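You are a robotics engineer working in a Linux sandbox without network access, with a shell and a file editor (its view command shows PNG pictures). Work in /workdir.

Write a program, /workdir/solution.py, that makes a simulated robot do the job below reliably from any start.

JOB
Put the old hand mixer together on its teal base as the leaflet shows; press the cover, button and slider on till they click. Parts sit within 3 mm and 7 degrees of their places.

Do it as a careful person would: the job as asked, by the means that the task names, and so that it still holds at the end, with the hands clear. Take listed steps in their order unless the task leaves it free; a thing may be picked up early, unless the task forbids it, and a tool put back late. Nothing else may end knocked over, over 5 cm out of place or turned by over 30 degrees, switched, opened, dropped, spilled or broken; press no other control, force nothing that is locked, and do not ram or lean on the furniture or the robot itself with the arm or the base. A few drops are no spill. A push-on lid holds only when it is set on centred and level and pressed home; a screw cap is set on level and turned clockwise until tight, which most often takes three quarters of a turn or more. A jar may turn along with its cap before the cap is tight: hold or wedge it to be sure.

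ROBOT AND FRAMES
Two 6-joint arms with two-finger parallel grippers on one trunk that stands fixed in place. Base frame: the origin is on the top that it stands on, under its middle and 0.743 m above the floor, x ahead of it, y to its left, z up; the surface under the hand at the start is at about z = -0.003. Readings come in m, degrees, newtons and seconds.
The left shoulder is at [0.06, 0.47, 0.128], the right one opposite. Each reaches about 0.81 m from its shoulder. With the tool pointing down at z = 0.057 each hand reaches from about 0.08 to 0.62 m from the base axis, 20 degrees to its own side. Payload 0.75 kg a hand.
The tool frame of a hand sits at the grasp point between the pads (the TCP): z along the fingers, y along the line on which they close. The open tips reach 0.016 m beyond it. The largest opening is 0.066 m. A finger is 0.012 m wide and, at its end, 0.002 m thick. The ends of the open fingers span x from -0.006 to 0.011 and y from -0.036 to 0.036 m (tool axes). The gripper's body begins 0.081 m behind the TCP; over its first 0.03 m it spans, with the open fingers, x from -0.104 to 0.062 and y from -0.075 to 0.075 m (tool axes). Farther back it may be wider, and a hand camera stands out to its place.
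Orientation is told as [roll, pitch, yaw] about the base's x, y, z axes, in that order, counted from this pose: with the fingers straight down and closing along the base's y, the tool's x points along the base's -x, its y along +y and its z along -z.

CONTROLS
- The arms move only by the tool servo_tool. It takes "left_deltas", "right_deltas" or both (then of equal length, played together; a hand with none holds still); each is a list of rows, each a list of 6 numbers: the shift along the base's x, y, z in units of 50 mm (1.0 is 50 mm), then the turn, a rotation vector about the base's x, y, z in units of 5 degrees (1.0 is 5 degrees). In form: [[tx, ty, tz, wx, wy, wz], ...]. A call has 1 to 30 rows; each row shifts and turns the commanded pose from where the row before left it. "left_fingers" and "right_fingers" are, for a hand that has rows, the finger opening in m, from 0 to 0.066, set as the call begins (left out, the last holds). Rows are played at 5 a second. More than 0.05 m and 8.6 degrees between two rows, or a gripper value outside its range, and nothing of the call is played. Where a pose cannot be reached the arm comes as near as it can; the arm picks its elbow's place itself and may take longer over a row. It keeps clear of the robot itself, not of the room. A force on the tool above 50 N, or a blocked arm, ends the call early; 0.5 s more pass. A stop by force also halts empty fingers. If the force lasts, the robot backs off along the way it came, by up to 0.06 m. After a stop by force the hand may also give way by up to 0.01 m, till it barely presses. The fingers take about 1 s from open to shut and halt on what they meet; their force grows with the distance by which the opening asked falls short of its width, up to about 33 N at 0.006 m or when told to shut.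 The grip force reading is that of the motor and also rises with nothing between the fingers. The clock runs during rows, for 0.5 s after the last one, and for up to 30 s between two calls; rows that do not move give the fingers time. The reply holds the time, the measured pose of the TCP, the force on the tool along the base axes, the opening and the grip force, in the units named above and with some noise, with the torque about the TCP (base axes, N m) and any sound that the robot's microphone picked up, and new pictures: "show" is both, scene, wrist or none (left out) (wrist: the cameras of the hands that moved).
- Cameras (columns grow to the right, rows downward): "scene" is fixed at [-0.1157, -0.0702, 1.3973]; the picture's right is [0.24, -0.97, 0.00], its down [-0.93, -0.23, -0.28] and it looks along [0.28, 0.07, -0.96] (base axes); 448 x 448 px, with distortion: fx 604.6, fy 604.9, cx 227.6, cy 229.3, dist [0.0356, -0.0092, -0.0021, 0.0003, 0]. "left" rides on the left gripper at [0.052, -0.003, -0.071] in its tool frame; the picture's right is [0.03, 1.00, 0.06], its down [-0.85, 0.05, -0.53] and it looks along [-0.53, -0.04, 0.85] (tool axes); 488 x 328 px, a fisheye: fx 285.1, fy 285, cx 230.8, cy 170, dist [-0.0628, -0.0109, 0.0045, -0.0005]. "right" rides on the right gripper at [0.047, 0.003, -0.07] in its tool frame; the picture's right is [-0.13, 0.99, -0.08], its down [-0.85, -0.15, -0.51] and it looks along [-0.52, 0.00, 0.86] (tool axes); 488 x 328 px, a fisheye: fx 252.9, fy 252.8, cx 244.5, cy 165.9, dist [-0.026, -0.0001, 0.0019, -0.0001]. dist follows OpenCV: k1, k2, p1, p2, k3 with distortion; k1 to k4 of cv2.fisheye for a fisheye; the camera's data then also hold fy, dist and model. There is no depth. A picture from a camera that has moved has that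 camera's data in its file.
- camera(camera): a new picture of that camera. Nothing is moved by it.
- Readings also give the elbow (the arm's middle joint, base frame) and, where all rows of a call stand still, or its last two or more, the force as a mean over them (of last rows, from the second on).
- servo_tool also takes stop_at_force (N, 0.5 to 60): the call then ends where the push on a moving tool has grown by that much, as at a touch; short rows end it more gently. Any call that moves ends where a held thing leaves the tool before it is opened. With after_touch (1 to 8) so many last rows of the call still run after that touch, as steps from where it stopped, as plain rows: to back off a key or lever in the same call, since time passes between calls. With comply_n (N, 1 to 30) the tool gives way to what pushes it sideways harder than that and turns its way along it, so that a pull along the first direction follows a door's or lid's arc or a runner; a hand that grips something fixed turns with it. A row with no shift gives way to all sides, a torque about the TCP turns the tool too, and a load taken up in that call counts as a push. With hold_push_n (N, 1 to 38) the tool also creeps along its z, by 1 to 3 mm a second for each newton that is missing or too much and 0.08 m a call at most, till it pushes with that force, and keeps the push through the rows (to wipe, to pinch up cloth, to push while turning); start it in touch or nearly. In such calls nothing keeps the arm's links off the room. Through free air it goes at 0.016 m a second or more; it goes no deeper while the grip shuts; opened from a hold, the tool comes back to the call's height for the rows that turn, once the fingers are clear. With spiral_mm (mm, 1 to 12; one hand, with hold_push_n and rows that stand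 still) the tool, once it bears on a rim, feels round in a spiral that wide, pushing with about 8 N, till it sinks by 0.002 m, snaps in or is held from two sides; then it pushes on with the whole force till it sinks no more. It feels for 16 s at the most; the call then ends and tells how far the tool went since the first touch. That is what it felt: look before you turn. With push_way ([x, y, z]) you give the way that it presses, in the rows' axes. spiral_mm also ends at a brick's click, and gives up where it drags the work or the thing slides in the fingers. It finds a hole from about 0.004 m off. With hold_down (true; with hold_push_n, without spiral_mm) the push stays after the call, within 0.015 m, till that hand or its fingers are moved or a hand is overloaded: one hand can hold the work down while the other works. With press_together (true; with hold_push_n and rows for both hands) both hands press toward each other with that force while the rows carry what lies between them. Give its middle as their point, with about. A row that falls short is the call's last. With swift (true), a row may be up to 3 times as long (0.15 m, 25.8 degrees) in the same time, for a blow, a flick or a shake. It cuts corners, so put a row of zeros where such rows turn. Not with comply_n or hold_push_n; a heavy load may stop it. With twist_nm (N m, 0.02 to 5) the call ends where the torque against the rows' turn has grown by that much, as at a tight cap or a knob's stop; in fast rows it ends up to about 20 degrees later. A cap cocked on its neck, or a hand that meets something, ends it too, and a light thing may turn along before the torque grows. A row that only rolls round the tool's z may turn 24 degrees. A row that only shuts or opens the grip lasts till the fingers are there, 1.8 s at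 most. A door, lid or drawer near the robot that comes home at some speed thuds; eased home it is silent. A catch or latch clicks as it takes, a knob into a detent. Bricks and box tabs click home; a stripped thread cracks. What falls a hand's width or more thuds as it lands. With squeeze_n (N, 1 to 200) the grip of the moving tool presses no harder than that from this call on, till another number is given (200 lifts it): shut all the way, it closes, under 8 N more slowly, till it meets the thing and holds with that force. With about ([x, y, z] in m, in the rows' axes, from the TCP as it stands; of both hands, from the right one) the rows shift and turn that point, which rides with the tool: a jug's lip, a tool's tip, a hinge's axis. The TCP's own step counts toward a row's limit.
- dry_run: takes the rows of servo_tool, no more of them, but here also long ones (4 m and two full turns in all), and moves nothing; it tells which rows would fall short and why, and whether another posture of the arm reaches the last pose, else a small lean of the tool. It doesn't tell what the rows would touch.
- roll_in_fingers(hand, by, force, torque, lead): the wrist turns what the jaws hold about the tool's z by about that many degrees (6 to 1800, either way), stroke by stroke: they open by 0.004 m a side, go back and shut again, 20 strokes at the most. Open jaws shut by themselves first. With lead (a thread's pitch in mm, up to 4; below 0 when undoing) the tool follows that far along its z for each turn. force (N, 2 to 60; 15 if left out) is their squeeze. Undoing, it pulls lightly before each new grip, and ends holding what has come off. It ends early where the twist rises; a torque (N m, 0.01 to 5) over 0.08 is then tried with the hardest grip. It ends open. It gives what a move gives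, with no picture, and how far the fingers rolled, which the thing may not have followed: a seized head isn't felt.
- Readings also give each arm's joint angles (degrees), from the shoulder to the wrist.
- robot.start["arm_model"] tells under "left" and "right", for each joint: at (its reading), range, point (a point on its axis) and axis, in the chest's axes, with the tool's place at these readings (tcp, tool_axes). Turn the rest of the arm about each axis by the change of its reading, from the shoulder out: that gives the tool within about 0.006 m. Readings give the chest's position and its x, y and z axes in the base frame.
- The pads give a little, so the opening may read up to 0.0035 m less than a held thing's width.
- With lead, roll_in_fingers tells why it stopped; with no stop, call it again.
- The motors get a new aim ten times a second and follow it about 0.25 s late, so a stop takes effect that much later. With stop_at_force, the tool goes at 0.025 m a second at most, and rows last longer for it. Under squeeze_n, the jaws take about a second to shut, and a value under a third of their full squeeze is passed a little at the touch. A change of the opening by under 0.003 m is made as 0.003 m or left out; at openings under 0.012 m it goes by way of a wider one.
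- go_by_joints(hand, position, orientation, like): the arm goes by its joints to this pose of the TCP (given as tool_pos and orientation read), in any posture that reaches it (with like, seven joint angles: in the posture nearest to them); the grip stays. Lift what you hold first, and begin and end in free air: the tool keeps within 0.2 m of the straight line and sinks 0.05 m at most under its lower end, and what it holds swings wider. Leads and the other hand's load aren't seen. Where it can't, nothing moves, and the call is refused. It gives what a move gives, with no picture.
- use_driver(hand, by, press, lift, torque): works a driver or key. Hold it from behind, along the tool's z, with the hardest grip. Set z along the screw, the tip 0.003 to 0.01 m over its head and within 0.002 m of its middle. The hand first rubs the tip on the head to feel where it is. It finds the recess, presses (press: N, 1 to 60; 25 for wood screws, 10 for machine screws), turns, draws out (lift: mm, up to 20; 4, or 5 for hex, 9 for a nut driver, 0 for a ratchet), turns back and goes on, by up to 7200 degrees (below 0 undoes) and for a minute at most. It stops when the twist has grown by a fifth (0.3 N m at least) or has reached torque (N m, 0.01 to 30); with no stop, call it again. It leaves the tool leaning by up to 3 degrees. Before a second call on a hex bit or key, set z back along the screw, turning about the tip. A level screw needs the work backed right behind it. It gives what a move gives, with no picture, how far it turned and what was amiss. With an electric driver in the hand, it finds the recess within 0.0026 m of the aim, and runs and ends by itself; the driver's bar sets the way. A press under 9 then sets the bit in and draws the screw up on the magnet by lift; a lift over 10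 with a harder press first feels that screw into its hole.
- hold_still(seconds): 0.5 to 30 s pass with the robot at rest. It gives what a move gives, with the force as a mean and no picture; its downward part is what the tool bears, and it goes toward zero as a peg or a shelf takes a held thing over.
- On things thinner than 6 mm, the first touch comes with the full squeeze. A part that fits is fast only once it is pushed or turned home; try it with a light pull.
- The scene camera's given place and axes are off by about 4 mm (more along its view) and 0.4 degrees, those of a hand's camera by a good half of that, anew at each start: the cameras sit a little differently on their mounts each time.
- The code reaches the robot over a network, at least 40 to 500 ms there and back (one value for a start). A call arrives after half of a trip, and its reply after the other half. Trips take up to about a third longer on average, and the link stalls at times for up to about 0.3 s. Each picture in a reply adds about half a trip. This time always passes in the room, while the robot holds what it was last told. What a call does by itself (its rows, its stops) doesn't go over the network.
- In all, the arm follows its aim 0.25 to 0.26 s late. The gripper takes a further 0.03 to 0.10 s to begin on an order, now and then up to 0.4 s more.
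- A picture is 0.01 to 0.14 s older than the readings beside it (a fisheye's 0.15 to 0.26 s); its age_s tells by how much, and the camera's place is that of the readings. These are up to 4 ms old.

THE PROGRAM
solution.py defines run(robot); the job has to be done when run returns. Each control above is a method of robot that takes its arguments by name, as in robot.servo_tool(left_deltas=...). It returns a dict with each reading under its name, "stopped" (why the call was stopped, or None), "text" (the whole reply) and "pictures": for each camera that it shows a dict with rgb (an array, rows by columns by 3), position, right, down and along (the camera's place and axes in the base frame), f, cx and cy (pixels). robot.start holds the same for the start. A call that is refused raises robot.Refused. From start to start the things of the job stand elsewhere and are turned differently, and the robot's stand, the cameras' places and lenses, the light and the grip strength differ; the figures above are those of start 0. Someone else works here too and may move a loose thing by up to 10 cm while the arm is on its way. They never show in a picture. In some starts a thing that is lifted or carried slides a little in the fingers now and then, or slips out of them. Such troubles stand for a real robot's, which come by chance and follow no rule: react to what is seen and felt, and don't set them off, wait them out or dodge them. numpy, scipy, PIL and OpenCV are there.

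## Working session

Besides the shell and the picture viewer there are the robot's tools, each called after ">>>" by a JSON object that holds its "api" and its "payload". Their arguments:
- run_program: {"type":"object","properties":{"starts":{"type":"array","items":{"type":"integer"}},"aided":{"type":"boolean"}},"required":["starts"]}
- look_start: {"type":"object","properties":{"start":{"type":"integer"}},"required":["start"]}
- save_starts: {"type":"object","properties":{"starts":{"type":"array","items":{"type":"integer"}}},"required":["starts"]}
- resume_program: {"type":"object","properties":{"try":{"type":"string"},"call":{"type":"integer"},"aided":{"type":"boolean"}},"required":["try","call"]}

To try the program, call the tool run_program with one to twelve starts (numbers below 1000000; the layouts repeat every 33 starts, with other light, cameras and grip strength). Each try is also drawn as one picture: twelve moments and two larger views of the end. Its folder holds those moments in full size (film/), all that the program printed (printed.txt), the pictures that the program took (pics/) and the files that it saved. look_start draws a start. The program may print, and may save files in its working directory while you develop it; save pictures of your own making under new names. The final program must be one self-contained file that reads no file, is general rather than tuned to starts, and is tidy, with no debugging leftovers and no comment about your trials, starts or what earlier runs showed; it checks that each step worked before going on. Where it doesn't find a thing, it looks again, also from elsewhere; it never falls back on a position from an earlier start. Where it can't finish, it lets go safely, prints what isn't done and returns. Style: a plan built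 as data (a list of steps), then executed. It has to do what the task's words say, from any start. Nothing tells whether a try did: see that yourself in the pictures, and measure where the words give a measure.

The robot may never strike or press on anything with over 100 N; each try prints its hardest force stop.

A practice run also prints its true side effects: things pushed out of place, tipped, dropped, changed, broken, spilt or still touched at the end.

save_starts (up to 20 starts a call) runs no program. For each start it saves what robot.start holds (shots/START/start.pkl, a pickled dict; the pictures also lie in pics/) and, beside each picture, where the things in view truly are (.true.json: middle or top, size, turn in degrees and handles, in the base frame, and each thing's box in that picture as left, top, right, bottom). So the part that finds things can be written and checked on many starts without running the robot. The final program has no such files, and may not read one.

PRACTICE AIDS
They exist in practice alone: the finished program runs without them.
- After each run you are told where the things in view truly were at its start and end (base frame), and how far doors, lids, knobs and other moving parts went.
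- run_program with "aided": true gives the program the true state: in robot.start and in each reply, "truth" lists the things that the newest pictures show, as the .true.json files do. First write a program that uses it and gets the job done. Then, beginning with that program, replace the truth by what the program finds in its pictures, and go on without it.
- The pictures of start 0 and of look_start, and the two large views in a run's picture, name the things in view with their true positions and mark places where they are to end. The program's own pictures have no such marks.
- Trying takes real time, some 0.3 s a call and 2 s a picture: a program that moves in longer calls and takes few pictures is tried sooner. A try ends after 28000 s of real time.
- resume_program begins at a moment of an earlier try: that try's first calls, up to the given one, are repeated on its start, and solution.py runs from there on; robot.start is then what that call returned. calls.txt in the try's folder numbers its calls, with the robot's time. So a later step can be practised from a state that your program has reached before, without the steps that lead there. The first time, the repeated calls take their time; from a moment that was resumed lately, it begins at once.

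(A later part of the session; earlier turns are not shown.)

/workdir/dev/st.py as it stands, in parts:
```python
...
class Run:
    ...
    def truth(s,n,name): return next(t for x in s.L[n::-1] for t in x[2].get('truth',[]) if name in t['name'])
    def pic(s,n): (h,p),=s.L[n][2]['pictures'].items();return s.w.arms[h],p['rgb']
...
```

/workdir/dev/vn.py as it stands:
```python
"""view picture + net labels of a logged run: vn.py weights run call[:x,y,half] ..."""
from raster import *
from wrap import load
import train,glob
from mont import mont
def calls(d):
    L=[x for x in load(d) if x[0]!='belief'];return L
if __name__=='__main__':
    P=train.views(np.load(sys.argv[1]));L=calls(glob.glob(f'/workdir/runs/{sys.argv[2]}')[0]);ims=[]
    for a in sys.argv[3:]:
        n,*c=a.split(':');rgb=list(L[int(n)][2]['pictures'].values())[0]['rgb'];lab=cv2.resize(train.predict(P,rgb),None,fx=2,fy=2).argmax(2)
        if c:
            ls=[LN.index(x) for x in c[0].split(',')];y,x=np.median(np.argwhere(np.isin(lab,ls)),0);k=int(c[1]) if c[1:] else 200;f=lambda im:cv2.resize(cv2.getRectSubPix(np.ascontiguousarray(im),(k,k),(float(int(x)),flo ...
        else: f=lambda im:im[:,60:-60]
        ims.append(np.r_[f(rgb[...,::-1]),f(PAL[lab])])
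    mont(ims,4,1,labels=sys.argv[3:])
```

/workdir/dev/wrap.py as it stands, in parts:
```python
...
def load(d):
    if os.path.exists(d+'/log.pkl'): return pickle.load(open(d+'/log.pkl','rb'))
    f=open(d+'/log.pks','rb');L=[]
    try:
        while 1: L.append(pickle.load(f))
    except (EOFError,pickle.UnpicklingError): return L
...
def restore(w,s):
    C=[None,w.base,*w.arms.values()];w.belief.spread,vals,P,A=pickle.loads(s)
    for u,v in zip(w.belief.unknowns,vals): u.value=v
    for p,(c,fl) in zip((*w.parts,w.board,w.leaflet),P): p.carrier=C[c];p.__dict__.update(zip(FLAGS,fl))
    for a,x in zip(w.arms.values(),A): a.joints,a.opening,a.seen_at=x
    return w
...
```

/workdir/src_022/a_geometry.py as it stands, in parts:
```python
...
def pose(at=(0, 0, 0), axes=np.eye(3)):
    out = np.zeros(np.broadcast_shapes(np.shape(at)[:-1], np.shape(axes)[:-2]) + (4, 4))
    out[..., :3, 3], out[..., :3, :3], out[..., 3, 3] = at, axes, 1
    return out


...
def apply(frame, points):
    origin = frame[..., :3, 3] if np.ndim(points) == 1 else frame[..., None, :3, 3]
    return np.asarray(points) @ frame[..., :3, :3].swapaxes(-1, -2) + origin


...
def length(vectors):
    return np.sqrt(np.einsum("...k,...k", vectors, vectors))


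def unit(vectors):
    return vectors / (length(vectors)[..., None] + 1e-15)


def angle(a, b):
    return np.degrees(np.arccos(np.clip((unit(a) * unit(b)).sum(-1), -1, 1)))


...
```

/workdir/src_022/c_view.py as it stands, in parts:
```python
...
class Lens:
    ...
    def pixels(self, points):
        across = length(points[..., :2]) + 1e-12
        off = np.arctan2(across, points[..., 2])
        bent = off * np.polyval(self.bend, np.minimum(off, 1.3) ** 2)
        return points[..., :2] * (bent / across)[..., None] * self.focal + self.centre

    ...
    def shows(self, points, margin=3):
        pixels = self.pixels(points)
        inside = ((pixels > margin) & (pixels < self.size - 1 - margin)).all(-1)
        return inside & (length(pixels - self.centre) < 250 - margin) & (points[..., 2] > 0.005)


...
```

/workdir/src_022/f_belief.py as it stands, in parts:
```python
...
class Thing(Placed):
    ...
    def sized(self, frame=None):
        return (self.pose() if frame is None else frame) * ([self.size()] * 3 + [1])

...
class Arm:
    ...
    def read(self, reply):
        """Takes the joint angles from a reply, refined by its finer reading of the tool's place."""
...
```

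```bash
cd /workdir && sed -n 1,132p src/d_parts.py | cut -c1-220
```

```text
from c_view import *

# ---------------------------------------------------------------- the mixer's parts and the robot's links

def base_shape():
    skins = [casing([(None, 0), (3, 0), (0, 3), (0, 25.6), (4, 25.9), (4, 31), (6, 31), (6, 4), (None, 4)],
                    [SHELL] * 5 + [RIM, TRAY, TRAY]),
             lathe([(11.3, 4), (11.3, 18), (9, 18), (9, 4)], [TRAY, RIM, TRAY], -26, -21),
             prism([(12.8, 11.8, 4), (12.8, 11.8, 21.9), (10.6, 9.6, 21.9), (10.6, 9.6, 4)], [TRAY, RIM, TRAY], -26, 21)]
    for side in (1, -1):
        skins.append(lathe([(8.6, 4), (8.6, 18), (5.4, 18), (4.7, 17), (4.7, 4), (0, 4.1)],
                           [TRAY, BRASS, BRASS, HOLE, HOLE], -60, side * 17.5))
        skins.append(box(19.8, 1.1, 4, 15.9, [TRAY, TRAY, RIM], 22, side * 23.7))
        skins += [box(1.1, 4, 4, 15.9, [TRAY, TRAY, RIM], x, side * 20.8) for x in (3.3, 40.7)]
    return Shape(*skins)


def motor_shape():
    axle = shift(z=18) @ ry(90)
    front = [(0, -94), (2.7, -94), (2.7, -68.5), (2, -68.5), (2, -28), (10, -28), (15, -23.5), (15, -17)]
    back = [(15, 17), (15, 23.5), (10, 28), (2, 28), (2, 33.3), (16.8, 33.3), (16.8, 41), (0, 41)]
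    return Shape(box(17, 22, 0, 36, [STACK_TOP, STACK, STACK_TOP]), moved(axle, lathe(front, [SHAFT] * 4 + [COIL] * 3, corners=14)),
                 moved(axle, lathe(back, [COIL] * 3 + [FAN] * 4, corners=14)))


def bridge_shape():
    skins = [lathe([(3.5, 7.6), (3.5, 31.2), (2.7, 32), (0, 32)], POST, corners=16)]
    for side in (1, -1):
        outer = [oblong(11, 13.5, z, 0, 0, side * 13.5, 6) for z in (0, 7.6)]
        inner = [oblong(5, 5, z, 5, 0, side * 17.5, 6) for z in (0, 7.6)]
        skins.append((np.array([inner[0], *outer, inner[1], inner[0]]), [PLATE, PLATE_SIDE, PLATE, HOLE]))
    return Shape(*skins)


def cover_shape():
    turns = np.linspace(0, 90, 5)
    fillet = [(10.8 - 10.8 * np.cos(turn), 41.2 + 10.8 * np.sin(turn)) for turn in np.radians(turns)]
    stations = [shift(-3.2, 0, 52), *(shift(19.7, 0, 69.2) @ ry(turns) @ shift(-22.9)),
                *(shift(47, 0, 69.2) @ ry(90 + turns) @ shift(-22.9)), shift(69.9, 0, 52) @ ry(180)]
    return Shape(casing([(None, 49), (10, 49), (2.5, 42), (2.5, 0), (0, 0), *fillet, (None, 52)],
                        [LINING] * 3 + [BRIM] + [HOOD] * 6),
                 (apply(np.array(stations), circle(9.4, 0, corners=12)), HANDLE),
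                 lathe([(0, 48.9), (5.3, 48.9), (5.3, 52.1), (0, 52.1)], HOLE, -60, corners=16),
                 box(6.6, 5.1, 48.9, 52.1, HOLE, -26, 21))


def finger_skin(side):
    """An open triangular frame: pairs of points (x, z) on its outer and on its inner border."""
    ribs = [(9.5, 16.2, 2.9, -1), (12.7, -1, 2.9, -1), (15.7, -17, 5.9, -17), (19.4, -36.5, 10.6, -42.1),
            (27.2, -42.1, 19.4, -51.5), (28, -51, 19.7, -53.1), (24.8, -55.9, 18.5, -54.5), (19.4, -58.1, 17.5, -54.5),
            (19.4, -81, 17.5, -54.5), (-18.8, -81, -18, -54.5), (-18.8, -57.8, -18, -54.5), (-22.4, -56.8, -18, -54.5),
            (-27.4, -52.5, -14.7, -46), (-19.7, -33, -9.6, -33), (-13.4, -17, -3.4, -17), (-7.1, -1, 2.9, -1),
            (-0.3, 16.2, 2.9, -1)]
    corners = np.reshape(ribs + ribs[:1], (-1, 2, 2))[:, [0, 1, 1, 0]]
    x, z = corners[..., 0], corners[..., 1]
    y = np.where([1, 1, 0, 0], np.interp(z, [-57, 16.2], [8.1, -0.3]),
                 np.interp(z, [-55, -45, -33, -17, -1, 16.2], [26, 23.7, 21.6, 17.1, 9.1, 1.4]))
    return np.stack([x, side * y, z], -1)[:, ::side], ROBOT


OPEN = 0.066
FINGERS = {side: Shape(finger_skin(side)) for side in (1, -1)}
LINKS = [
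    Shape(block((-215, 102), (-102, 102), (-128, -118)), block((-195, 0), (-45, 45), (-118, -75)),
          lathe([(0, -118), (95, -118), (95, -110), (60, -110), (60, -48), (0, -48)], ROBOT, corners=8)),
    Shape(block((-22, 22), (-56, 56), (-48, 16))),
    Shape(block((-15, 15), (-55, 55), (-12, 50)), block((-10, 10), (-20, 20), (50, 280)),
          block((-12, 74), (-50, 50), (279, 321))),
    Shape(block((-12, 50), (-55, 55), (-14, 14)), block((50, 155), (-20, 20), (-10, 10)),
          block((150, 200), (-22, 22), (-17, 38))),
    Shape(block((0, 115), (-29, 29), (-20, 20))),
    Shape(block((-14, 36), (-29, 29), (-15, 22)), block((30, 70), (-19, 19), (-14, 38))),
    Shape(block((-34, 14), (-16, 16), (-130, -98)), block((-24, 28), (-75, 75), (-101, -81)),
          block((-62, -14), (-15, 15), (-134, -112)),
          moved(shift(-84, 0, -117) @ ry(25), block((-21, 21), (-21, 21), (-13, 11))))]
CAMERA = Shape(block((-9, 9), (-6, 6), (-13, -1)))
MAST = Shape(lathe([(0, -10), (55, -10), (55, 45), (35, 45), (35, 500), (0, 500)], ROBOT, corners=12))

# A hold: where the pads lie on a part (mm), its width there, the bearings along which they may close, how much less
# it is liked than others, how far the tips reach past it, and whether it will do for fitting the part.
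Hold = namedtuple("Hold", "at width bearings cost depth fits", defaults=((0,), 0.0, 4.0, True))
# rests: directions in a part that may point up where it lies; it may be put down in the first `steady` of them.
# turns: the turns about z that leave it alike; weight: about what it weighs (N), if that is enough to bend an arm;
# reversible: whether it is the same from both ends.
Kind = namedtuple("Kind", "shape rests steady holds turns weight reversible", defaults=([UP], 1, [], (0,), 0.0, False))
ROUND = tuple(range(0, 360, 15))
SIDES = [UP, (1, 0, 0), -UP, (0, 1, 0), (-1, 0, 0), (0, -1, 0)]
ALONG, ACROSS = (0, 180), (90, 270)

FACES = {PINE: (np.eye(4), (390, 155)), CARD: (shift(y=-95) @ rx(62) @ shift(y=149), (210, 149))}

KINDS = {
    "fingers": Kind(Shape(*(moved(shift(y=side * OPEN / 2 / MM), finger_skin(side)) for side in (1, -1)))),
    "board": Kind(Shape(box(*FACES[PINE][1], -18, 0, [ROOM, ROOM, PINE]))),
    "leaflet": Kind(Shape(moved(FACES[CARD][0], box(*FACES[CARD][1], -1.5, 1.5, CARD)), box(210, 96, 0, 2, ROOM))),
    "base": Kind(base_shape(), [UP], 1,
                 [Hold((x, y, 22), 5.5, ACROSS, abs(x) / 30, 7) for x in (-5, 20, 50) for y in (-37, 37)], weight=0.6),
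    "capacitor": Kind(Shape(lathe([(0, 0), (7.8, 0), (7.8, 35.2), (6.1, 36), (0, 36)], [CAN] * 3 + [CAN_TOP])),
                      SIDES[:3], 2, [Hold((0, 0, 28), 16), Hold((0, 0, 9), 16, cost=0.5)], ROUND),
    "switch": Kind(Shape(prism([(0, 0, 0), (10, 9, 0), (10, 9, 43.8), (2.8, 2, 43.8), (2.8, 2, 88), (0, 0, 88)],
                               [BLOCK, BLOCK, BLOCK_TOP, LEVER, LEVER]),
                         *(box(7.2, 0.15, 23.4, 33.6, CONTACTS, 0, y) for y in (-9, 9))),
                   SIDES[:4], 2, [Hold((0, 0, z), width, (way,), cost) for z, cost in ((36, 0), (14, 0.5))
                                  for width, way in ((20, 0), (18, 90))], ALONG),
    "gear": Kind(Shape(lathe([(0, 0), (3.2, 0), (4, 0.8), (4, 15), (13.2, 15), (13.2, 23), (7, 23), (7, 31), (4.1, 31),
                              (4.1, 41.2), (3.3, 42), (0, 42)],
                             [SPINDLE] * 3 + [WHEEL] * 3 + [HUB] * 2 + [PIN] * 3, corners=16)),
                 [(0.9, 0, -0.44), UP, -UP, (0.85, 0, 0.53), (1, 0, 0)], 1,
                 [Hold((0, 0, 29), 14), Hold((0, 0, 37), 8.2, cost=0.6), Hold((0, 0, 19), 26.5, cost=0.3, depth=5),
                  Hold((0, 0, 6), 8, cost=0.6)], ROUND),
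    "motor": Kind(motor_shape(), [UP, (0, 1, 0), (0, -1, 0)], 3,
                  [Hold((0, 0, 25), 44, ACROSS), Hold((0, 0, 18), 44, ACROSS, 0.5, 0)], weight=1.8),
    "bridge": Kind(bridge_shape(), [UP, (1, 0, 0), (0.95, 0, -0.3), (0, 1, 0)], 2,
                   [Hold((0, 0, 5.5), 54, (90,), depth=3), Hold((0, 0, 5.5), 22, depth=3),
                    Hold((0, 0, 20), 7, range(0, 180, 30), 1.0)], ALONG),
    "spring": Kind(Shape(lathe([(5, 0), (6.5, 0), (6.5, 14), (5, 14), (5, 0)], [WIRE] * 3 + [BORE], corners=16)),
                   SIDES[:2], 2, [Hold((0, 0, 7.5), 13), Hold((0, 0, 8.5), 13, cost=1.0, depth=2.3)], ROUND, reversible=True),
    "plunger": Kind(Shape(lathe([(0, 11), (4.3, 11), (4.3, 0), (9, 0), (9, 14), (4, 14), (4, 37.2), (3.2, 38), (0, 38)],
                                [HOLE, HOLE, CUP, CUP, CUP_TOP] + [STEM] * 3, corners=16)),
                    SIDES[:2], 2, [Hold((0, 0, 8), 17.5), Hold((0, 0, 30), 8, cost=0.8)], ROUND),
    "cover": Kind(cover_shape(), [rx(tilt)[2, :3] for tilt in (0, 121, -121, 95, -95, 140, -140, 162, -162)], 3,
                  [*(Hold((x, 0, 92), 19, ACROSS, (x - 21) / 20, 9) for x in (21, 34)),
                   *(Hold((x, 0, 67), 19, ALONG, 0.5 + abs(x) / 15, 8, False) for x in (-3.2, 69.9)),
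                   *(Hold((x, y, 8), 2.5, ACROSS, 1.5 + abs(x) / 30, 8, False) for x in (-40, 0, 40) for y in (-38.7, 38.7)),
                   *(Hold((x, 0, 8), 2.5, ALONG, 4, 8, False) for x in (-88.7, 88.7))], weight=0.8),
    "button": Kind(Shape(lathe([(0, 10), (4.5, 10), (4.5, 0), (10, 0), (10, 13.5), (8.7, 15.1), (0, 15.1)],
                               [HOLE] * 2 + [KNOB] * 3 + [KNOB_TOP])), SIDES[:3], 3, [Hold((0, 0, 8), 20)], ROUND),
    "slider": Kind(Shape(prism([(0, 0, 10), (3.6, 2.6, 10), (3.6, 2.6, 0), (11, 7.2, 0), (11, 7.2, 13.5), (0, 0, 13.5)],
                               [HOLE] * 2 + [SLIDE] * 2 + [SLIDE_TOP])),
                   SIDES[:4], 4, [Hold((0, 0, 7.5), 15, (90,)), Hold((0, 0, 7.5), 22),
                                  Hold((6, 0, 7.5), 15, (90,), 1.5), Hold((0, 4, 7.5), 22, cost=1.5)], ALONG),
}
```

```bash
cd /workdir && sed -n '/^class Thing/,$p' src/f_belief.py; cat dev/wrap.py | head -120; cat dev/tr.sh
```

```text
class Thing(Placed):
    """A thing of the job. The board and the parts share one scale, which differs from day to day."""

    def __init__(self, belief, kind, scale):
        super().__init__(belief, None, np.eye(4), doubt(0, 0))
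        self.kind, self.scale = kind, scale
        self.shape, self.rests, self.steady, self.holds, self.turns, self.weight, self.reversible = KINDS[kind]
        self.found = self.fitted = self.grounded = False
        self.misses, self.clearest, self.gripped, self.votes = 0, 0, 0.0, 0.0
        self.tried, self.hints = [], []

    def size(self):
        return float(self.scale.value[0])

    def sized(self, frame=None):
        return (self.pose() if frame is None else frame) * ([self.size()] * 3 + [1])

    def middle(self):
        return apply(self.sized(), self.shape.middle)

    def covers(self, point):
        """Whether a point lies over or under it."""
        return (abs(apply(inv(self.sized()), point)) < self.shape.points.max(0))[:2].all()

    def likenesses(self, turns):
        """These turns about z as frames, and the same with its ends swapped if that leaves it alike."""
        swapped = shift(z=2 * self.shape.middle[2] * self.size()) @ rx(180)
        return np.r_[rz(turns), rz(turns) @ swapped] if self.reversible else rz(turns)

    def turn_between(self, a, b, turns=None):
        """By how many degrees two of its poses differ, as far as that can be told."""
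        if self.turns is ROUND:
            return angle((a @ self.likenesses([0]))[:, :3, 2], b[:3, 2]).min()
        return length(rotation_vector(a @ rz(turns or self.turns) @ inv(b))).min()

    def tool_for(self, frame, grasp, like):
        """The tool's pose that holds it in this grasp and pose; of several, the one turned most like `like`."""
        tools = frame @ self.likenesses(range(360) if self.turns is ROUND else self.turns) @ grasp
        return tools[(tools * like)[:, :3, :3].sum((1, 2)).argmax()]

    def faced(self):
        """Whether it is clear which of its sides bear the contacts, if it has any."""
        return CONTACTS not in self.shape.own or self.votes > 0.3


# ---------------------------------------------------------------- the arms

UPPER_ARM, FOREARM, HAND = (0.06, 0.3), 0.3, 0.1997
LOWEST, HIGHEST = np.array([-150, -50, 24, -168, 14, -170]), np.array([150, 66, 152, 168, 122, 170])
TIP = shift(4.6 * MM, 0, 16 * MM)


def chain(joints):
    """The frames of an arm's links in the frame of its shoulder; the last one is the tool's."""
    q = np.moveaxis(joints, -1, 0)
    steps = (rz(0 * q[0]), rz(q[0]), ry(q[1]), shift(UPPER_ARM[0], 0, UPPER_ARM[1]) @ ry(q[2] - 90),
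             shift(FOREARM - 0.1) @ rx(q[3]), shift(0.1) @ ry(q[4]), rx(q[5]) @ shift(HAND) @ ry(90))
    return np.array(list(itertools.accumulate(steps, np.matmul)))


def joints_for(tools):
    """The joint angles, elbow up, for tool poses in the frame of the shoulder."""
    def corner(a, b, opposite):
        return np.degrees(np.arccos(np.clip((a * a + b * b - opposite ** 2) / (2 * a * b), -1, 1)))

    wrist = tools[..., :3, 3] - HAND * tools[..., :3, 2]
    far, upper, crook = length(wrist), np.hypot(*UPPER_ARM), bearing(*UPPER_ARM[::-1])
    waist = bearing(wrist[..., 0], wrist[..., 1])
    shoulder = bearing(wrist[..., 2], length(wrist[..., :2])) - corner(upper, far, FOREARM) - crook
    elbow = 180 - corner(upper, FOREARM, far) + crook
    rest = np.moveaxis(ry(90 - shoulder - elbow) @ rz(-waist) @ tools @ ry(-90), (-2, -1), (0, 1))
    return np.stack([waist, shoulder, elbow, bearing(-rest[2, 0], rest[1, 0]),
                     bearing(rest[0, 0], np.hypot(rest[1, 0], rest[2, 0])), bearing(rest[0, 2], rest[0, 1])], -1)


def joint_twists(links):
    axes = np.array([link[:3, axis] for link, axis in zip(links[1:], (2, 1, 1, 0, 1, 2))])
    return np.c_[np.radians(np.cross(links[1:, :3, 3], axes)), axes].T


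def camera_pose(picture):
    axes = np.transpose([picture["right"], picture["down"], picture["along"]])
    return pose(picture["position"], Rotation.from_matrix(axes).as_matrix())


class Arm:
    """An arm as it truly stands: the motors' readings, corrected by what the pictures have shown."""

    def __init__(self, belief, hand, start):
        self.hand, self.side = hand, SIDE[hand]
        self.signs = np.array([-self.side, 1, 1, -self.side, 1, -self.side])
        self.shoulder = shift(0.06, 0.47 * self.side, 0.128)
        self.stand = Placed(belief, None, self.shoulder, doubt((4, 4, 2), (0.35, 0.35, 0)))
        self.offsets = Unknown(belief, np.zeros(6), [0.8, 0.5, 0.6, 2, 2, 2.5])
        self.play = Unknown(belief, np.zeros(6), [0.05, 0.05, 0.06, 0.1, 0.1, 0.15])
        self.read(start)
        self.seen_at = self.joints
        mount = inv(self.nominal(self.joints)) @ camera_pose(start["pictures"][hand])
        self.camera = Placed(belief, self, mount, doubt(2.3, 0.2))
        self.lens = Lens(start["pictures"][hand])

    def read(self, reply):
        """Takes the joint angles from a reply, refined by its finer reading of the tool's place."""
        joints = np.delete(reply[f"{self.hand}_joint angles"], 2) * self.signs
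        links = self.shoulder @ chain(joints)
        rows = (adjoint(pose(-links[-1, :3, 3])) @ joint_twists(links))[:3] / MM
        miss = (reply[f"{self.hand}_tool_pos"] - links[-1, :3, 3]) / MM
        self.joints = joints + np.linalg.solve(rows.T @ rows + 3 * np.eye(6), rows.T @ miss)
        self.opening = reply[f"{self.hand}_opening"]

    def refresh_play(self):
        """The play in the joints falls anew as the arm moves."""
        self.play.fade(np.exp(-length(self.joints - self.seen_at) / 25))
        self.seen_at = self.joints

    def nominal(self, joints):
        return self.shoulder @ chain(joints)[-1]

    def links(self, joints=None):
        return self.stand.value @ chain((self.joints if joints is None else joints) + self.offsets.value + self.play.value)

    def pose(self, joints=None):
        return self.links(joints)[-1]

    def sway(self):
        rows = self.stand.sway()
        rows[:, self.offsets.slots] = rows[:, self.play.slots] = joint_twists(self.links())
        return rows

    def solve(self, tools):
        return joints_for(inv(self.stand.value) @ tools) - self.offsets.value - self.play.value

    def leeway(self, joints):
        """How far (degrees) a posture is from the joints' limits and from swinging the elbow out over the table's side."""
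        elbow = apply(rz(joints[..., 0]) @ ry(joints[..., 1]), (UPPER_ARM[0], 0, UPPER_ARM[1]))
        return np.minimum(np.minimum(joints - LOWEST, HIGHEST - joints).min(-1), 300 * (0.085 - self.side * elbow[..., 1]))

    def bodies(self, joints=None, opening=None):
        """Its shapes with their frames: the two fingers, the camera, then the links from the stand out."""
        links = self.links(joints)
        opening = self.opening if opening is None else opening
        return [*((FINGERS[side], links[-1] @ shift(y=side * opening / 2)) for side in (1, -1)),
                (CAMERA, links[-1] @ self.camera.value), *zip(LINKS, links)]
"""dev: runs the program with logging; the truth (if any) only goes to the trace"""
from aid import *
import m_plan,traceback,functools
from m_plan import *
cv2.setNumThreads(1)
class Log:
    def __init__(s,robot):
        s.robot=robot;s.start=robot.start;s.Refused=robot.Refused;s.f=open('log.pks','wb');s.t=open('trace.txt','w',1);s.n=0;s.tag='';s.truth=[];pickle.dump(('start',{},robot.start,None),s.f)
    def say(s,*a): print(f'#{s.n}',*a,file=s.t)
    def __getattr__(s,name):
        def f(**k):
            s.n+=1
            try: r=getattr(s.robot,name)(**k)
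            except s.Refused as e: s.say('REFUSED',name,str(e)[:200]);pickle.dump((s.tag,dict(k,call=name),{'refused':str(e),'text':''},None),s.f);raise
            pickle.dump((s.tag,dict(k,call=name),r,None),s.f);s.f.flush();s.truth=r.get('truth',[])
            odd=[l for l in r['text'].split('\n') if not l.startswith(('t:','left_','right_','chest','left joints','right joints','stops so far'))]
            if odd and name=='servo_tool': s.say('  >',' | '.join(odd)[:300])
            return {k:v for k,v in r.items() if k!='truth'}
        return f
def load(d):
    if os.path.exists(d+'/log.pkl'): return pickle.load(open(d+'/log.pkl','rb'))
    f=open(d+'/log.pks','rb');L=[]
    try:
        while 1: L.append(pickle.load(f))
    except (EOFError,pickle.UnpicklingError): return L
FLAGS='found fitted grounded misses clearest gripped votes'.split()
def snapshot(w):
    C=[None,w.base,*w.arms.values()]
    return pickle.dumps((w.belief.spread,[u.value for u in w.belief.unknowns],[(C.index(p.carrier),[getattr(p,f) for f in FLAGS]) for p in(*w.parts,w.board,w.leaflet)],[(a.joints,a.opening,a.seen_at) for a in w.arms.values()]))
def restore(w,s):
    C=[None,w.base,*w.arms.values()];w.belief.spread,vals,P,A=pickle.loads(s)
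    for u,v in zip(w.belief.unknowns,vals): u.value=v
    for p,(c,fl) in zip((*w.parts,w.board,w.leaflet),P): p.carrier=C[c];p.__dict__.update(zip(FLAGS,fl))
    for a,x in zip(w.arms.values(),A): a.joints,a.opening,a.seen_at=x
    return w
def instrument(A,r):
    w=A.world;cur={}
    def err(p):
        t=tof(p,r.truth);return None if not t else((apply(p.sized(),mid(p.kind))-t['centre'])/MM,t)
    def state(p):
        e,b=err(p),err(w.base);st=cur.get('step');out=f'{p.kind[:4]} tilt {angle(p.pose()[:3,2],UP):.0f}'
        if e: out+=f"/{e[1]['tilt']} err {e[0]-(b[0] if b and p is not w.base else 0)}"+('' if p.turns is ROUND else f" y{(bearing(*p.pose()[:2,0])-e[1]['yaw']+90)%(360/len(p.turns))-90:.0f}")
        if st and st.skill=='fit' and st.kind==p.kind:
            o=apply(inv(A.seat(st)),p.pose()[:3,3])/MM
            if length(o[:2])<15: out+=f' seat {o} {p.turn_between(A.seat(st),p.pose()):.1f}'
        return out
    def hook(o,name,before=None,after=None):
        g=getattr(o,name)
        def f(*a,**k):
            if before: before(*a,**k)
            try: x=g(*a,**k)
            except Trouble as e:
                if not hasattr(e,'told'): e.told=1;r.say('TROUBLE',name,e);open(f'trouble{r.n}.snap','wb').write(snapshot(w))
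                raise
            if after: after(x,*a,**k)
            return x
        setattr(o,name,f)
    def begin(st): cur['step']=st;r.tag=st.skill+' '+st.kind;r.say('==',r.tag,f'cpu {time.process_time():.0f}')
    def surveyed(x,st): r.say('scale',round(w.base.size(),3),*[f'{p.kind[:4]}{err(p)[0] if err(p) else ""}' if p.found else 'NO '+p.kind for p in(w.board,w.leaflet,*w.parts) if not p.found or p.kind in('board','leaflet','base')])
    for n in('survey','place','fit','press'): hook(A,n,begin,surveyed if n=='survey' else None)
    def looked(fits,a,d=None):
        p=cur.get('p');f=fits.get(p);b=fits.get(w.base)
        r.say('  look',a.hand[0],f'{f.count}/{f.support:.2f}' if f else '-',f'b{b.count}/{b.support:.2f}' if b else '-',state(p) if p else '',*[f'MISS{q.misses}:{q.kind}' for q in w.parts if q.misses>cur.get(q,0) and q.misses<4])
        for q in w.parts: cur[q]=q.misses
        pickle.dump(('belief',{},{'text':'','snap':cur['snap'],'n':r.n,'doubted':d and w.parts.index(d)},[(q.kind,q.found,q.pose(),isinstance(q.carrier,Arm)) for q in w.parts]),r.f)
    hook(A,'look',lambda *a:cur.update(snap=snapshot(w)),looked)
    hook(A,'inspect',lambda p:(cur.update(p=p),r.say(' inspect',p.kind,p.middle()/MM)))
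    hook(A,'take',lambda p,l:r.say(' take',l.arm.hand,l.grasp.hold[:2],'lean',round(angle(l.start[:3,2],-UP)),round(angle(l.end[:3,2],-UP)),'swap' if l.hands_over else ''),lambda x,p,l:r.say('  open',round((l.arm.opening-l.grasp.width)/MM,1)))
    hook(A,'lower',lambda a,p,*x:(cur.update(p=p),r.say(' lower')))
    for n in('put_down','let_go','free_hands'): hook(A,n,lambda *a,n=n:r.say(' '+n))
    def glided(x,a,T,speed=.3,**k):
        if speed<.1: r.say('  glide lag',step_between(T@TIP,a.pose()@TIP)[:3]/MM)
    hook(A.driver,'glide',None,glided)
    hook(A.driver,'settle',lambda *a,**k:cur.update(n=r.n),lambda x,*a,**k:r.say('  settle',r.n-cur['n'],round(x/MM,1)))
    hook(A.driver,'press',lambda a,m:cur.update(press=apply(a.pose(),TIP[:3,3])),lambda x,a,m:(cur.pop('press'),r.say('  pressed',m,x)))
    hook(A.driver,'play',None,lambda x,a,*y,**k:'press' in cur and r.say('   push',(apply(a.pose(),TIP[:3,3])-cur['press'])/MM,A.driver.reply[a.hand+'_force']))
def run(robot,plan=PLAN):
    r=Log(robot)
    try:
        A=Assembler(r);instrument(A,r);left=A.carry_out(plan);print('left',len(left),'calls',r.n,'cpu',round(time.process_time()));r.say('END left',len(left))
    except Exception: print(traceback.format_exc()[-500:]);r.say('CRASH',traceback.format_exc())
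    return A
#!/bin/bash
# tr.sh run from to [pattern to drop]
awk -v a=$2 -v b=$3 '{n=substr($1,2)+0} n>=a&&n<=b' /workdir/runs/*$1/trace.txt | grep -v "${4:-zzz}" | sed -E 's/ +/ /g;s/\[ /[/g;s/ \]/]/g;s/ tilt / t/;s/ err / e/;s/ seat / s/;s/look //' | cut -c1-${W:-130} | head -${H:-45}
```

```bash
cd /workdir && grep -n "==" runs/022_start236/trace.txt | tail -8; n=$(grep "== fit slider" runs/022_start236/trace.txt | head -1 | cut -d' ' -f1 | tr -d '#'); H=30 dev/tr.sh 022_start236 $n $((n+40)) "glide\|settle\|push"; cat dev/zoom.py
```

```text
261:#463 == fit button cpu 60
283:#497 == press button cpu 63
295:#513 == fit slider cpu 65
389:#670 == fit slider cpu 138
462:#806 == fit slider cpu 156
537:#945 == fit slider cpu 174
611:#1086 == fit slider cpu 196
684:#1230 == fit slider cpu 222
#513 r 66/0.84 b10/0.59 butt t1/0 e[-0.2 0.1 -0.5]
#513 == fit slider cpu 65
#513 inspect slider [138.6 329.4 -1.8]
#516 l 66/0.85 - slid t1/90 e[-0.5 1.7 -0.4] y2
#516 take left ((0, 0, 7.5), 15) lean 9 10 
#518 l 62/0.74 - slid t1/90 e[-0. 1. -0.2] y1
#521 l 75/0.78 - slid t0/90 e[0.2 0.1 -1.1] y1
#526 l 84/0.85 - slid t1/90 e[-0.2 0. -0.8] y-0
#526 open -1.7
#526 lower
#528 l 81/0.63 b0/0.00 slid t1/90 e[-0.7 -0.5 -3.] y-1 s[-2.5 -1.1 34.] 0.5
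#531 r 29/0.77 - slid t0/90 e[-0.2 -0.4 -1.2] y-0 s[1. -0.3 15.8] 0.4
#534 r - - slid t0/90 e[-0.1 -0.4 -1.1] y-0 s[1. -0.3 15.9] 0.4
#537 l 85/0.55 b0/0.00 slid t0/89 e[-1.1 0.1 -1.9] y0 s[-1.5 -1.1 9.1] 0.3
#538 r - - slid t0/89 e[-1.1 0.1 -1.9] y0 s[-1.5 -1.1 9.1] 0.3
#544 l 86/0.64 b0/0.00 slid t1/89 e[-0.6 -0.1 -2.4] y0 s[-0.1 -1.9 8.6] 1.3
#545 r - - slid t1/89 e[-0.6 -0.1 -2.4] y0 s[-0.1 -1.9 8.6] 1.3
#550 l 84/0.68 b0/0.00 slid t1/90 e[-1.1 -0.3 -2.7] y-0 s[-1.1 -0.7 8.3] 0.8
#551 r - - slid t1/90 e[-1.1 -0.3 -2.7] y-0 s[-1.1 -0.7 8.3] 0.8
"""zoom.py weights name run call... : crops round the true place of a thing (picture | labels)"""
from st import *
from t16 import net
N=net(sys.argv[1]);ims=[];labs=[]
for x in sys.argv[3:]:
    if '_' in x: R=Run(x);continue
    n=next(k for k in range(int(x),len(R.L)) if R.L[k][1].get('call')=='camera');w=R.at(n);a,rgb=R.pic(n);t=R.truth(n,sys.argv[2]);s=apply(inv(a.camera.pose()),np.array(t['centre']));c=tuple(a.lens.pixels(s).astype(float));h=int(max(1.0*max(t['size']),.03)*a.lens.focal[0]/length(s))
    L=PAL[cv2.resize(N(rgb).transpose(1,2,0),None,fx=2,fy=2).argmax(2)].astype(np.uint8)
    ims.append(np.concatenate([cv2.resize(cv2.getRectSubPix(np.ascontiguousarray(i),(2*h,2*h),c),(180,180),interpolation=cv2.INTER_CUBIC) for i in(rgb[...,::-1],L)]));labs.append(f'{n} {length(s)*1000:.0f}')
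mont(ims,7,1,labels=labs)
```

```bash
cd /workdir/dev && python3 zoom.py ../data/w5.npy slider 022_start236 516 518 521 526 528 531 537 && cd .. && python3 - <<'E'
import json,glob
for n in range(0,37):
    for f in glob.glob(f'shots/{n}/pics/*scene*.true.json')+glob.glob(f'shots/{n}/*scene*.true.json'):
        T=json.load(open(f))
        T=T if isinstance(T,list) else T.get('things',T)
        o=[(t['name'][:10],t['tilt']) for t in T if t.get('tilt',0)>5 and 'leaf' not in t['name']]
        if o: print(n,o)
E
```

```text
0 [('gear spind', 116), ('mixer cove', 121)]
1 [('mixer cove', 121)]
2 [('mixer cove', 121)]
3 [('mixer cove', 121), ('speed slid', 90)]
4 [('mixer base', 13), ('gear spind', 117), ('mixer cove', 121)]
5 [('gear spind', 116), ('mixer cove', 121), ('speed slid', 180)]
6 [('mixer cove', 121)]
7 [('mixer cove', 121), ('speed slid', 90)]
8 [('gear spind', 116), ('gear spind', 116), ('mixer cove', 121)]
10 [('mixer cove', 139)]
11 [('mixer cove', 121)]
12 [('mixer cove', 121)]
14 [('gear spind', 116)]
15 [('mixer base', 17), ('mixer cove', 121)]
16 [('mixer cove', 121)]
17 [('mixer cove', 121)]
18 [('mixer cove', 121)]
19 [('gear spind', 90), ('gear spind', 116), ('mixer cove', 121)]
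20 [('gear spind', 116), ('mixer cove', 121)]
21 [('gear spind', 116), ('mixer cove', 136)]
22 [('gear spind', 90), ('gear spind', 90), ('mixer cove', 162)]
23 [('mixer cove', 121)]
24 [('eject spri', 90), ('mixer cove', 121), ('eject butt', 180)]
25 [('gear spind', 90), ('gear spind', 116), ('eject spri', 90), ('mixer cove', 139)]
26 [('mixer cove', 121)]
27 [('gear bridg', 108), ('mixer cove', 103)]
28 [('mixer cove', 121)]
29 [('eject spri', 90), ('mixer cove', 121)]
30 [('gear spind', 116), ('gear spind', 117), ('mixer cove', 121)]
31 [('gear spind', 116), ('mixer cove', 139)]
32 [('gear bridg', 90), ('eject spri', 90), ('mixer cove', 139)]
33 [('gear spind', 116), ('mixer cove', 121)]
34 [('mixer cove', 121)]
35 [('mixer cove', 121)]
36 [('mixer cove', 121), ('speed slid', 180)]
```

View /workdir/v/a.png

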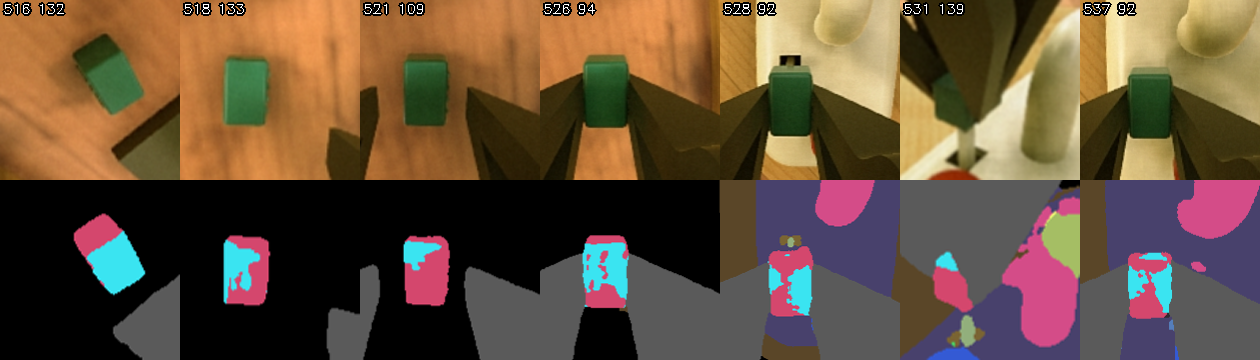

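```bash
cd /workdir/dev && A=""; for s in 233 238 240 249 253 256 260; do n=$(grep "== fit slider" ../runs/022_start$s/trace.txt | head -1 | cut -d' ' -f1 | tr -d '#'); A="$A 022_start$s $((n+1)) $((n+5))"; done; python3 zoom.py ../data/w5.npy slider $A; grep -n -i "slid" synth.py | head
```

```text
21: slider=Shape(rounded([(0,0,10),(3.6,2.4,10),(3.6,2.4,0),(10.6,6.8,0),(11,7.2,.5),(11,7.2,12.5),(10.4,6.6,13.1),(0,0,13.1)],SLIDE,1.5),*[box(.6,6,13,14,SLIDE,x) for x in(-7,-3.5,0,3.5,7)]),
26:GROUPS=[((SHELL,TRAY,RIM,SLIDE,SLIDE_TOP),(teal,0,1)),((BLOCK,BLOCK_TOP),((.06,.05,.035),0,.8)),((WHEEL,HUB),((.76,.73,.66),0,.7)),((PIN,SPINDLE,SHAFT,WIRE,BORE),(steel,.85,1)),((STACK,STACK_TOP),((.27,.27,.21),.5,1)),((PLATE,PLATE_SIDE,POST),((.31,.32,.24),.2,.7)),((CUP,CUP_TOP,STEM),(dark,0,.6)),((HOOD,LINING,HANDLE,BRIM),((.8,.76,.55),0,1)),((KNOB,KNOB_TOP),((.55,.04,.022),0,1))]+[((k,),v) for k,v in MAT.items()]
27:SEAT=[('capacitor',(-26,-21,4),14),('switch',(-26,21,4),18),('gear',(-60,17.5,4),14),('gear',(-60,-17.5,4),14),('motor',(22,0,4),12),('bridge',(-60,0,35),11),('spring',(-60,0,43),24),('plunger',(-60,0,57),10),('cover',(0,0,26),20),('button',(-60,0,85),10),('slider',(-26,21,82),10)]
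```

View /workdir/v/a.png

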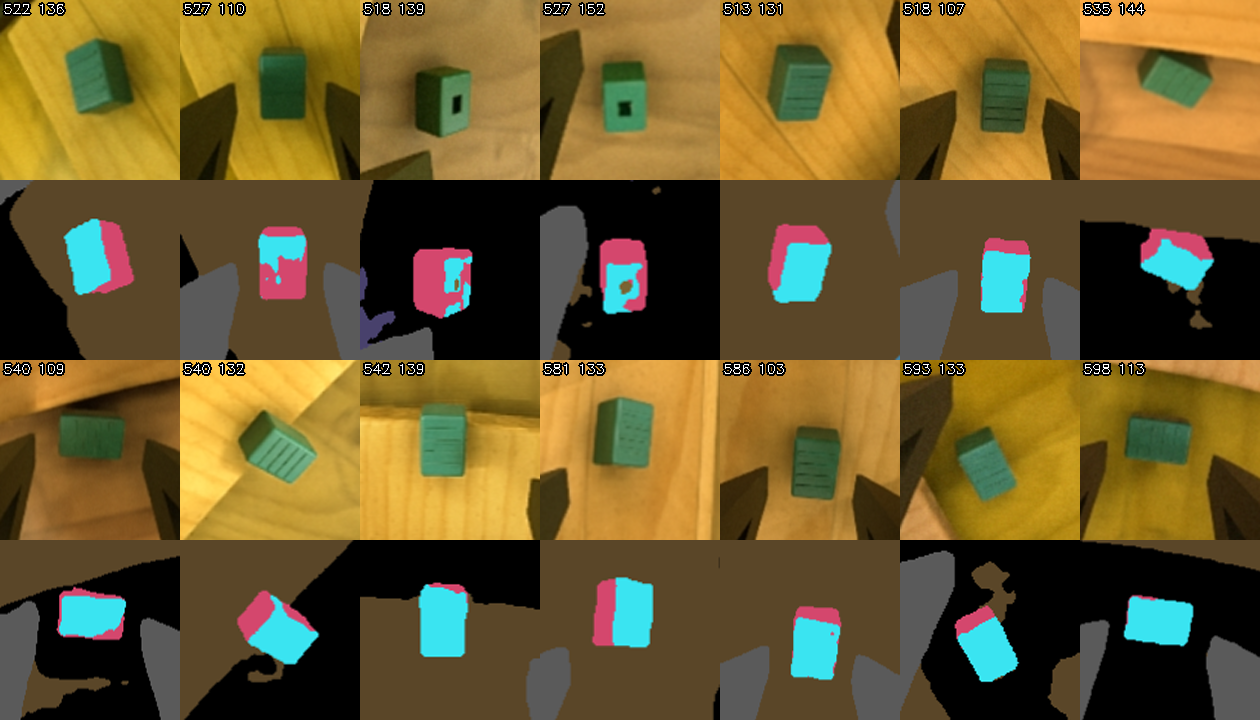

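```bash
cd /workdir && cat dev/st.py; cat src/a_geometry.py | sed -n 14,100p; sed -n '/^class Belief/,/^class Thing/p' src/f_belief.py | grep -v '^$'; tail -2 /tmp/train6.txt
```

```text
"""state of a logged run at a call"""
from vn import *
from wrap import *
import glob
class Run:
    def __init__(s,name):
        s.d=glob.glob(f'/workdir/runs/*{name}')[0];A=load(s.d);s.L=[x for x in A if x[0]!='belief'];s.B={x[2]['n']:x for x in A if x[0]=='belief'};s.w=World(s.L[0][2])
    def at(s,n):
        k=min([k for k in s.B if k>=n] or [max(s.B)]);restore(s.w,s.B[k][2]['snap'])
        r=next(x[2] for x in s.L[n::-1] if 'left_tool_pos' in x[2])
        for a in s.w.arms.values(): a.read(r)
        return s.w
    def truth(s,n,name): return next(t for x in s.L[n::-1] for t in x[2].get('truth',[]) if name in t['name'])
    def pic(s,n): (h,p),=s.L[n][2]['pictures'].items();return s.w.arms[h],p['rgb']
def edges(w,a,rgb):
    lab=fish(w.bodies(inv(a.camera.pose()))[:sum(p.found for p in w.parts)],a.lens)[0];im=rgb[...,::-1].copy();e=(lab!=np.roll(lab,1,0))|(lab!=np.roll(lab,1,1));im[e]=im[e]//3+(170,0,170);return im
if __name__=='__main__':
    from t16 import net
    N=net(sys.argv[1]);ims=[];R=None;labs=[]
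    for x in sys.argv[2:]:
        if '_' in x: R=Run(x);continue
        n=min(k for k in R.B if k>=int(x));w=R.at(n);a,rgb=R.pic(n);c=N(rgb);d=R.B[n][2]['doubted'];F=Sight(w,a,c).take_in(None if d is None else w.parts[d]);labs.append(n)
        print(n,*[f'{p.kind[:4]} {f.count}/{f.support:.2f}' for p,f in F.items()],*[f'MISS {p.kind}' for p in w.parts if p.misses and p.found])
        ims.append(np.r_[edges(w,a,rgb),PAL[cv2.resize(c.transpose(1,2,0),None,fx=2,fy=2).argmax(2)]][:,40:-40])
    mont(ims,4 if len(ims)>3 else 3,.85 if len(ims)>3 else 1.1,labels=labs)
from scipy.spatial.transform import Rotation

MM = 1e-3
UP = np.array([0.0, 0.0, 1.0])
HANDS = ("left", "right")
OTHER = {"left": "right", "right": "left"}
SIDE = {"left": 1, "right": -1}


# ---------------------------------------------------------------- poses (4 x 4, metres, degrees)

def pose(at=(0, 0, 0), axes=np.eye(3)):
    out = np.zeros(np.broadcast_shapes(np.shape(at)[:-1], np.shape(axes)[:-2]) + (4, 4))
    out[..., :3, 3], out[..., :3, :3], out[..., 3, 3] = at, axes, 1
    return out


def shift(x=0.0, y=0.0, z=0.0):
    return pose(np.stack(np.broadcast_arrays(x, y, z), -1))


def plane_turn(i, j, degrees):
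    out = np.zeros(np.shape(degrees) + (4, 4)) + np.eye(4)
    out[..., i, i] = out[..., j, j] = np.cos(np.radians(degrees))
    out[..., j, i] = np.sin(np.radians(degrees))
    out[..., i, j] = -out[..., j, i]
    return out


def rx(degrees):
    return plane_turn(1, 2, degrees)


def ry(degrees):
    return plane_turn(2, 0, degrees)


def rz(degrees):
    return plane_turn(0, 1, degrees)


def rotation(vector):
    return cv2.Rodrigues(np.radians(np.asarray(vector, float)))[0]


def rotation_vector(matrix):
    return Rotation.from_matrix(matrix[..., :3, :3]).as_rotvec(degrees=True)


def inv(frame):
    return np.linalg.inv(frame)


def apply(frame, points):
    origin = frame[..., :3, 3] if np.ndim(points) == 1 else frame[..., None, :3, 3]
    return np.asarray(points) @ frame[..., :3, :3].swapaxes(-1, -2) + origin


def nudged(frame, step):
    """The pose shifted by step[:3] and turned about its own origin by step[3:], in outer axes."""
    return pose(frame[:3, 3] + step[:3], rotation(step[3:]) @ frame[:3, :3])


def step_between(a, b):
    """The step with which nudged() leads from a to b."""
    return np.concatenate([b[..., :3, 3] - a[..., :3, 3], rotation_vector(b @ inv(a))], -1)


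def length(vectors):
    return np.sqrt(np.einsum("...k,...k", vectors, vectors))


def unit(vectors):
    return vectors / (length(vectors)[..., None] + 1e-15)


def angle(a, b):
    return np.degrees(np.arccos(np.clip((unit(a) * unit(b)).sum(-1), -1, 1)))


def bearing(x, y):
    return np.degrees(np.arctan2(y, x))


def swing(a, b):
    """The shortest rotation that takes direction a to direction b."""
    return rotation(unit(np.cross(a, b) + [1e-12, 0, 0]) * angle(a, b))
class Belief:
    """A Kalman filter over all that is estimated from pictures."""
    def __init__(self, size=146):
        self.spread = np.zeros((size, size))
        self.unknowns = []
    def surprise(self, rows, misses):
        """By how many standard deviations such readings differ from what is expected."""
        return np.sqrt(misses @ np.linalg.solve(rows @ self.spread @ rows.T + np.eye(len(rows)), misses))
    def correct(self, rows, misses):
        """Takes in readings of unit noise which say that rows @ (change of the estimates) = misses."""
        shared = self.spread @ rows.T
        gain = shared @ inv(rows @ shared + np.eye(len(rows)))
        self.spread -= (gain @ shared.T + shared @ gain.T) / 2
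        step = gain @ misses
        for unknown in self.unknowns:
            unknown.move(step[unknown.slots])
class Unknown:
    """Some numbers in the belief."""
    def __init__(self, belief, value, doubts):
        self.belief, self.value, self.doubts = belief, value, doubts
        self.slots = sum(len(unknown.slots) for unknown in belief.unknowns) + np.arange(len(doubts))
        belief.unknowns.append(self)
        self.loosen(np.diag(doubts))
    def loosen(self, doubts, keep=1.0):
        spread = self.belief.spread
        spread[self.slots] *= keep
        spread[:, self.slots] *= keep
        spread[np.ix_(self.slots, self.slots)] += doubts @ doubts.T
    def move(self, step):
        self.value = self.value + step
    def fade(self, keep):
        """Lets a share of the numbers fall anew, round zero."""
        self.value = self.value * keep
        self.loosen(np.diag(self.doubts) * np.sqrt(1 - keep ** 2), keep)
class Placed(Unknown):
    """A pose in the belief, relative to whatever carries it."""
    def __init__(self, belief, carrier, frame, doubts):
        super().__init__(belief, frame, doubts)
        self.carrier = carrier
    def move(self, step):
        self.value = self.value @ nudged(np.eye(4), step)
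    def pose(self):
        return self.carrier.pose() @ self.value if self.carrier else self.value
    def sway(self):
        """How it moves in the base frame with each number of the belief."""
        rows = self.carrier.sway() if self.carrier else np.zeros((6, len(self.belief.spread)))
        rows[:, self.slots] += adjoint(self.pose())
        return rows
    def put(self, frame, doubts, keep=0.0):
        """Sets the pose; the doubts are along the carrier's axes."""
        self.value = inv(self.carrier.pose()) @ frame if self.carrier else frame
        self.loosen(adjoint(pose(axes=self.value[:3, :3].T)) * doubts, keep)
    def unsettle(self, doubts, pivot=None):
        """Allows for a small unseen motion about its origin, or about a frame of its carrier."""
        self.loosen(adjoint(inv(self.value) @ (pose(self.value[:3, 3]) if pivot is None else pivot)) * doubts)
    def pass_to(self, carrier):
        frame, rows = self.pose(), self.sway()
        if carrier:
            rows -= carrier.sway()
        change = np.eye(len(self.belief.spread))
        change[self.slots] = adjoint(inv(frame)) @ rows
        self.belief.spread = change @ self.belief.spread @ change.T
        self.carrier = carrier
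        self.put(frame, doubt(0, 0), keep=1.0)
class Thing(Placed):
50 [0.552 0.353] 8
1000 [0.677 0.399] 167
```

```bash
cd /workdir/dev && cat > t30.py <<'E'
"""darkness of the socket faces"""
from st import *
out=[]
for d in sorted(glob.glob('../runs/02[12]_*')):
    R=Run(d[8:]);ks=sorted(R.B)
    for n,nx in zip(ks,ks[1:]):
        if not any(k in R.L[n][0] for k in('fit slider','fit button')): continue
        kind=R.L[n][0][4:];w=R.w;restore(w,R.B[n][2]['snap']);r=next(x[2] for x in R.L[n::-1] if 'left_tool_pos' in x[2])
        for a in w.arms.values(): a.read(r)
        a,rgb=R.pic(n);k,found,P,held=next(x for x in R.B[n][3] if x[0]==kind);t=next(p for p in w.parts if p.kind==kind)
        if not found or held or P[2,3]>.06: continue
        tilt=R.truth(n,kind)['tilt'];m=pose(t.shape.middle)
        for f in (0,90,180,270) if kind=='slider' else (0,180):
            W=t.sized(P)@m@rx(f)@inv(m);F=inv(a.camera.pose())@W
            facing=unit(F[:3,3])@unit(F[:3,2])
            g=np.moveaxis(np.indices((45,29)),0,-1)/2-(11,7);s=apply(F,np.pad(g,((0,0),(0,0),(0,1))).reshape(-1,3)*MM)
            if facing<.3 or not a.lens.shows(s).all(): continue
            px=a.lens.pixels(s).reshape(45,29,2).astype(np.float32);im=cv2.remap(np.ascontiguousarray(rgb),px,None,cv2.INTER_LINEAR)
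            out.append((d[-3:],n,kind,tilt,round(angle(-W[:3,2],UP)),facing,length(F[:3,3]),im))
pickle.dump(out,open('/tmp/faces.pkl','wb'));print(len(out))
E
python3 t30.py && cat > t31.py <<'E'
from st import *
O=pickle.load(open('/tmp/faces.pkl','rb'));S=[]
for r,n,kind,tilt,up,f,d,im in O:
    g=im.max(2).astype(float);c=g[16:29,9:20];S.append(np.percentile(c,10)/np.median(g[6:39,4:25]))
o=np.argsort(S)[:72];rows=[]
ims=[]
for i in o:
    r,n,kind,tilt,up,f,d,im=O[i];x=cv2.copyMakeBorder(cv2.resize(im[...,::-1],None,fx=2.4,fy=2.4),0,40,0,2,0)
    for j,t in enumerate((f'{r} {n}',f'{S[i]:.2f} f{f:.1f}',f't{tilt} u{up}')): cv2.putText(x,t,(0,119+12*j),0,.36,(255,255,255))
    ims.append(x)
cv2.imwrite('/workdir/v/a.png',np.concatenate([np.concatenate(ims[k:k+18],1) for k in range(0,72,18)]))
E
python3 t31.py
```

```text
138
```

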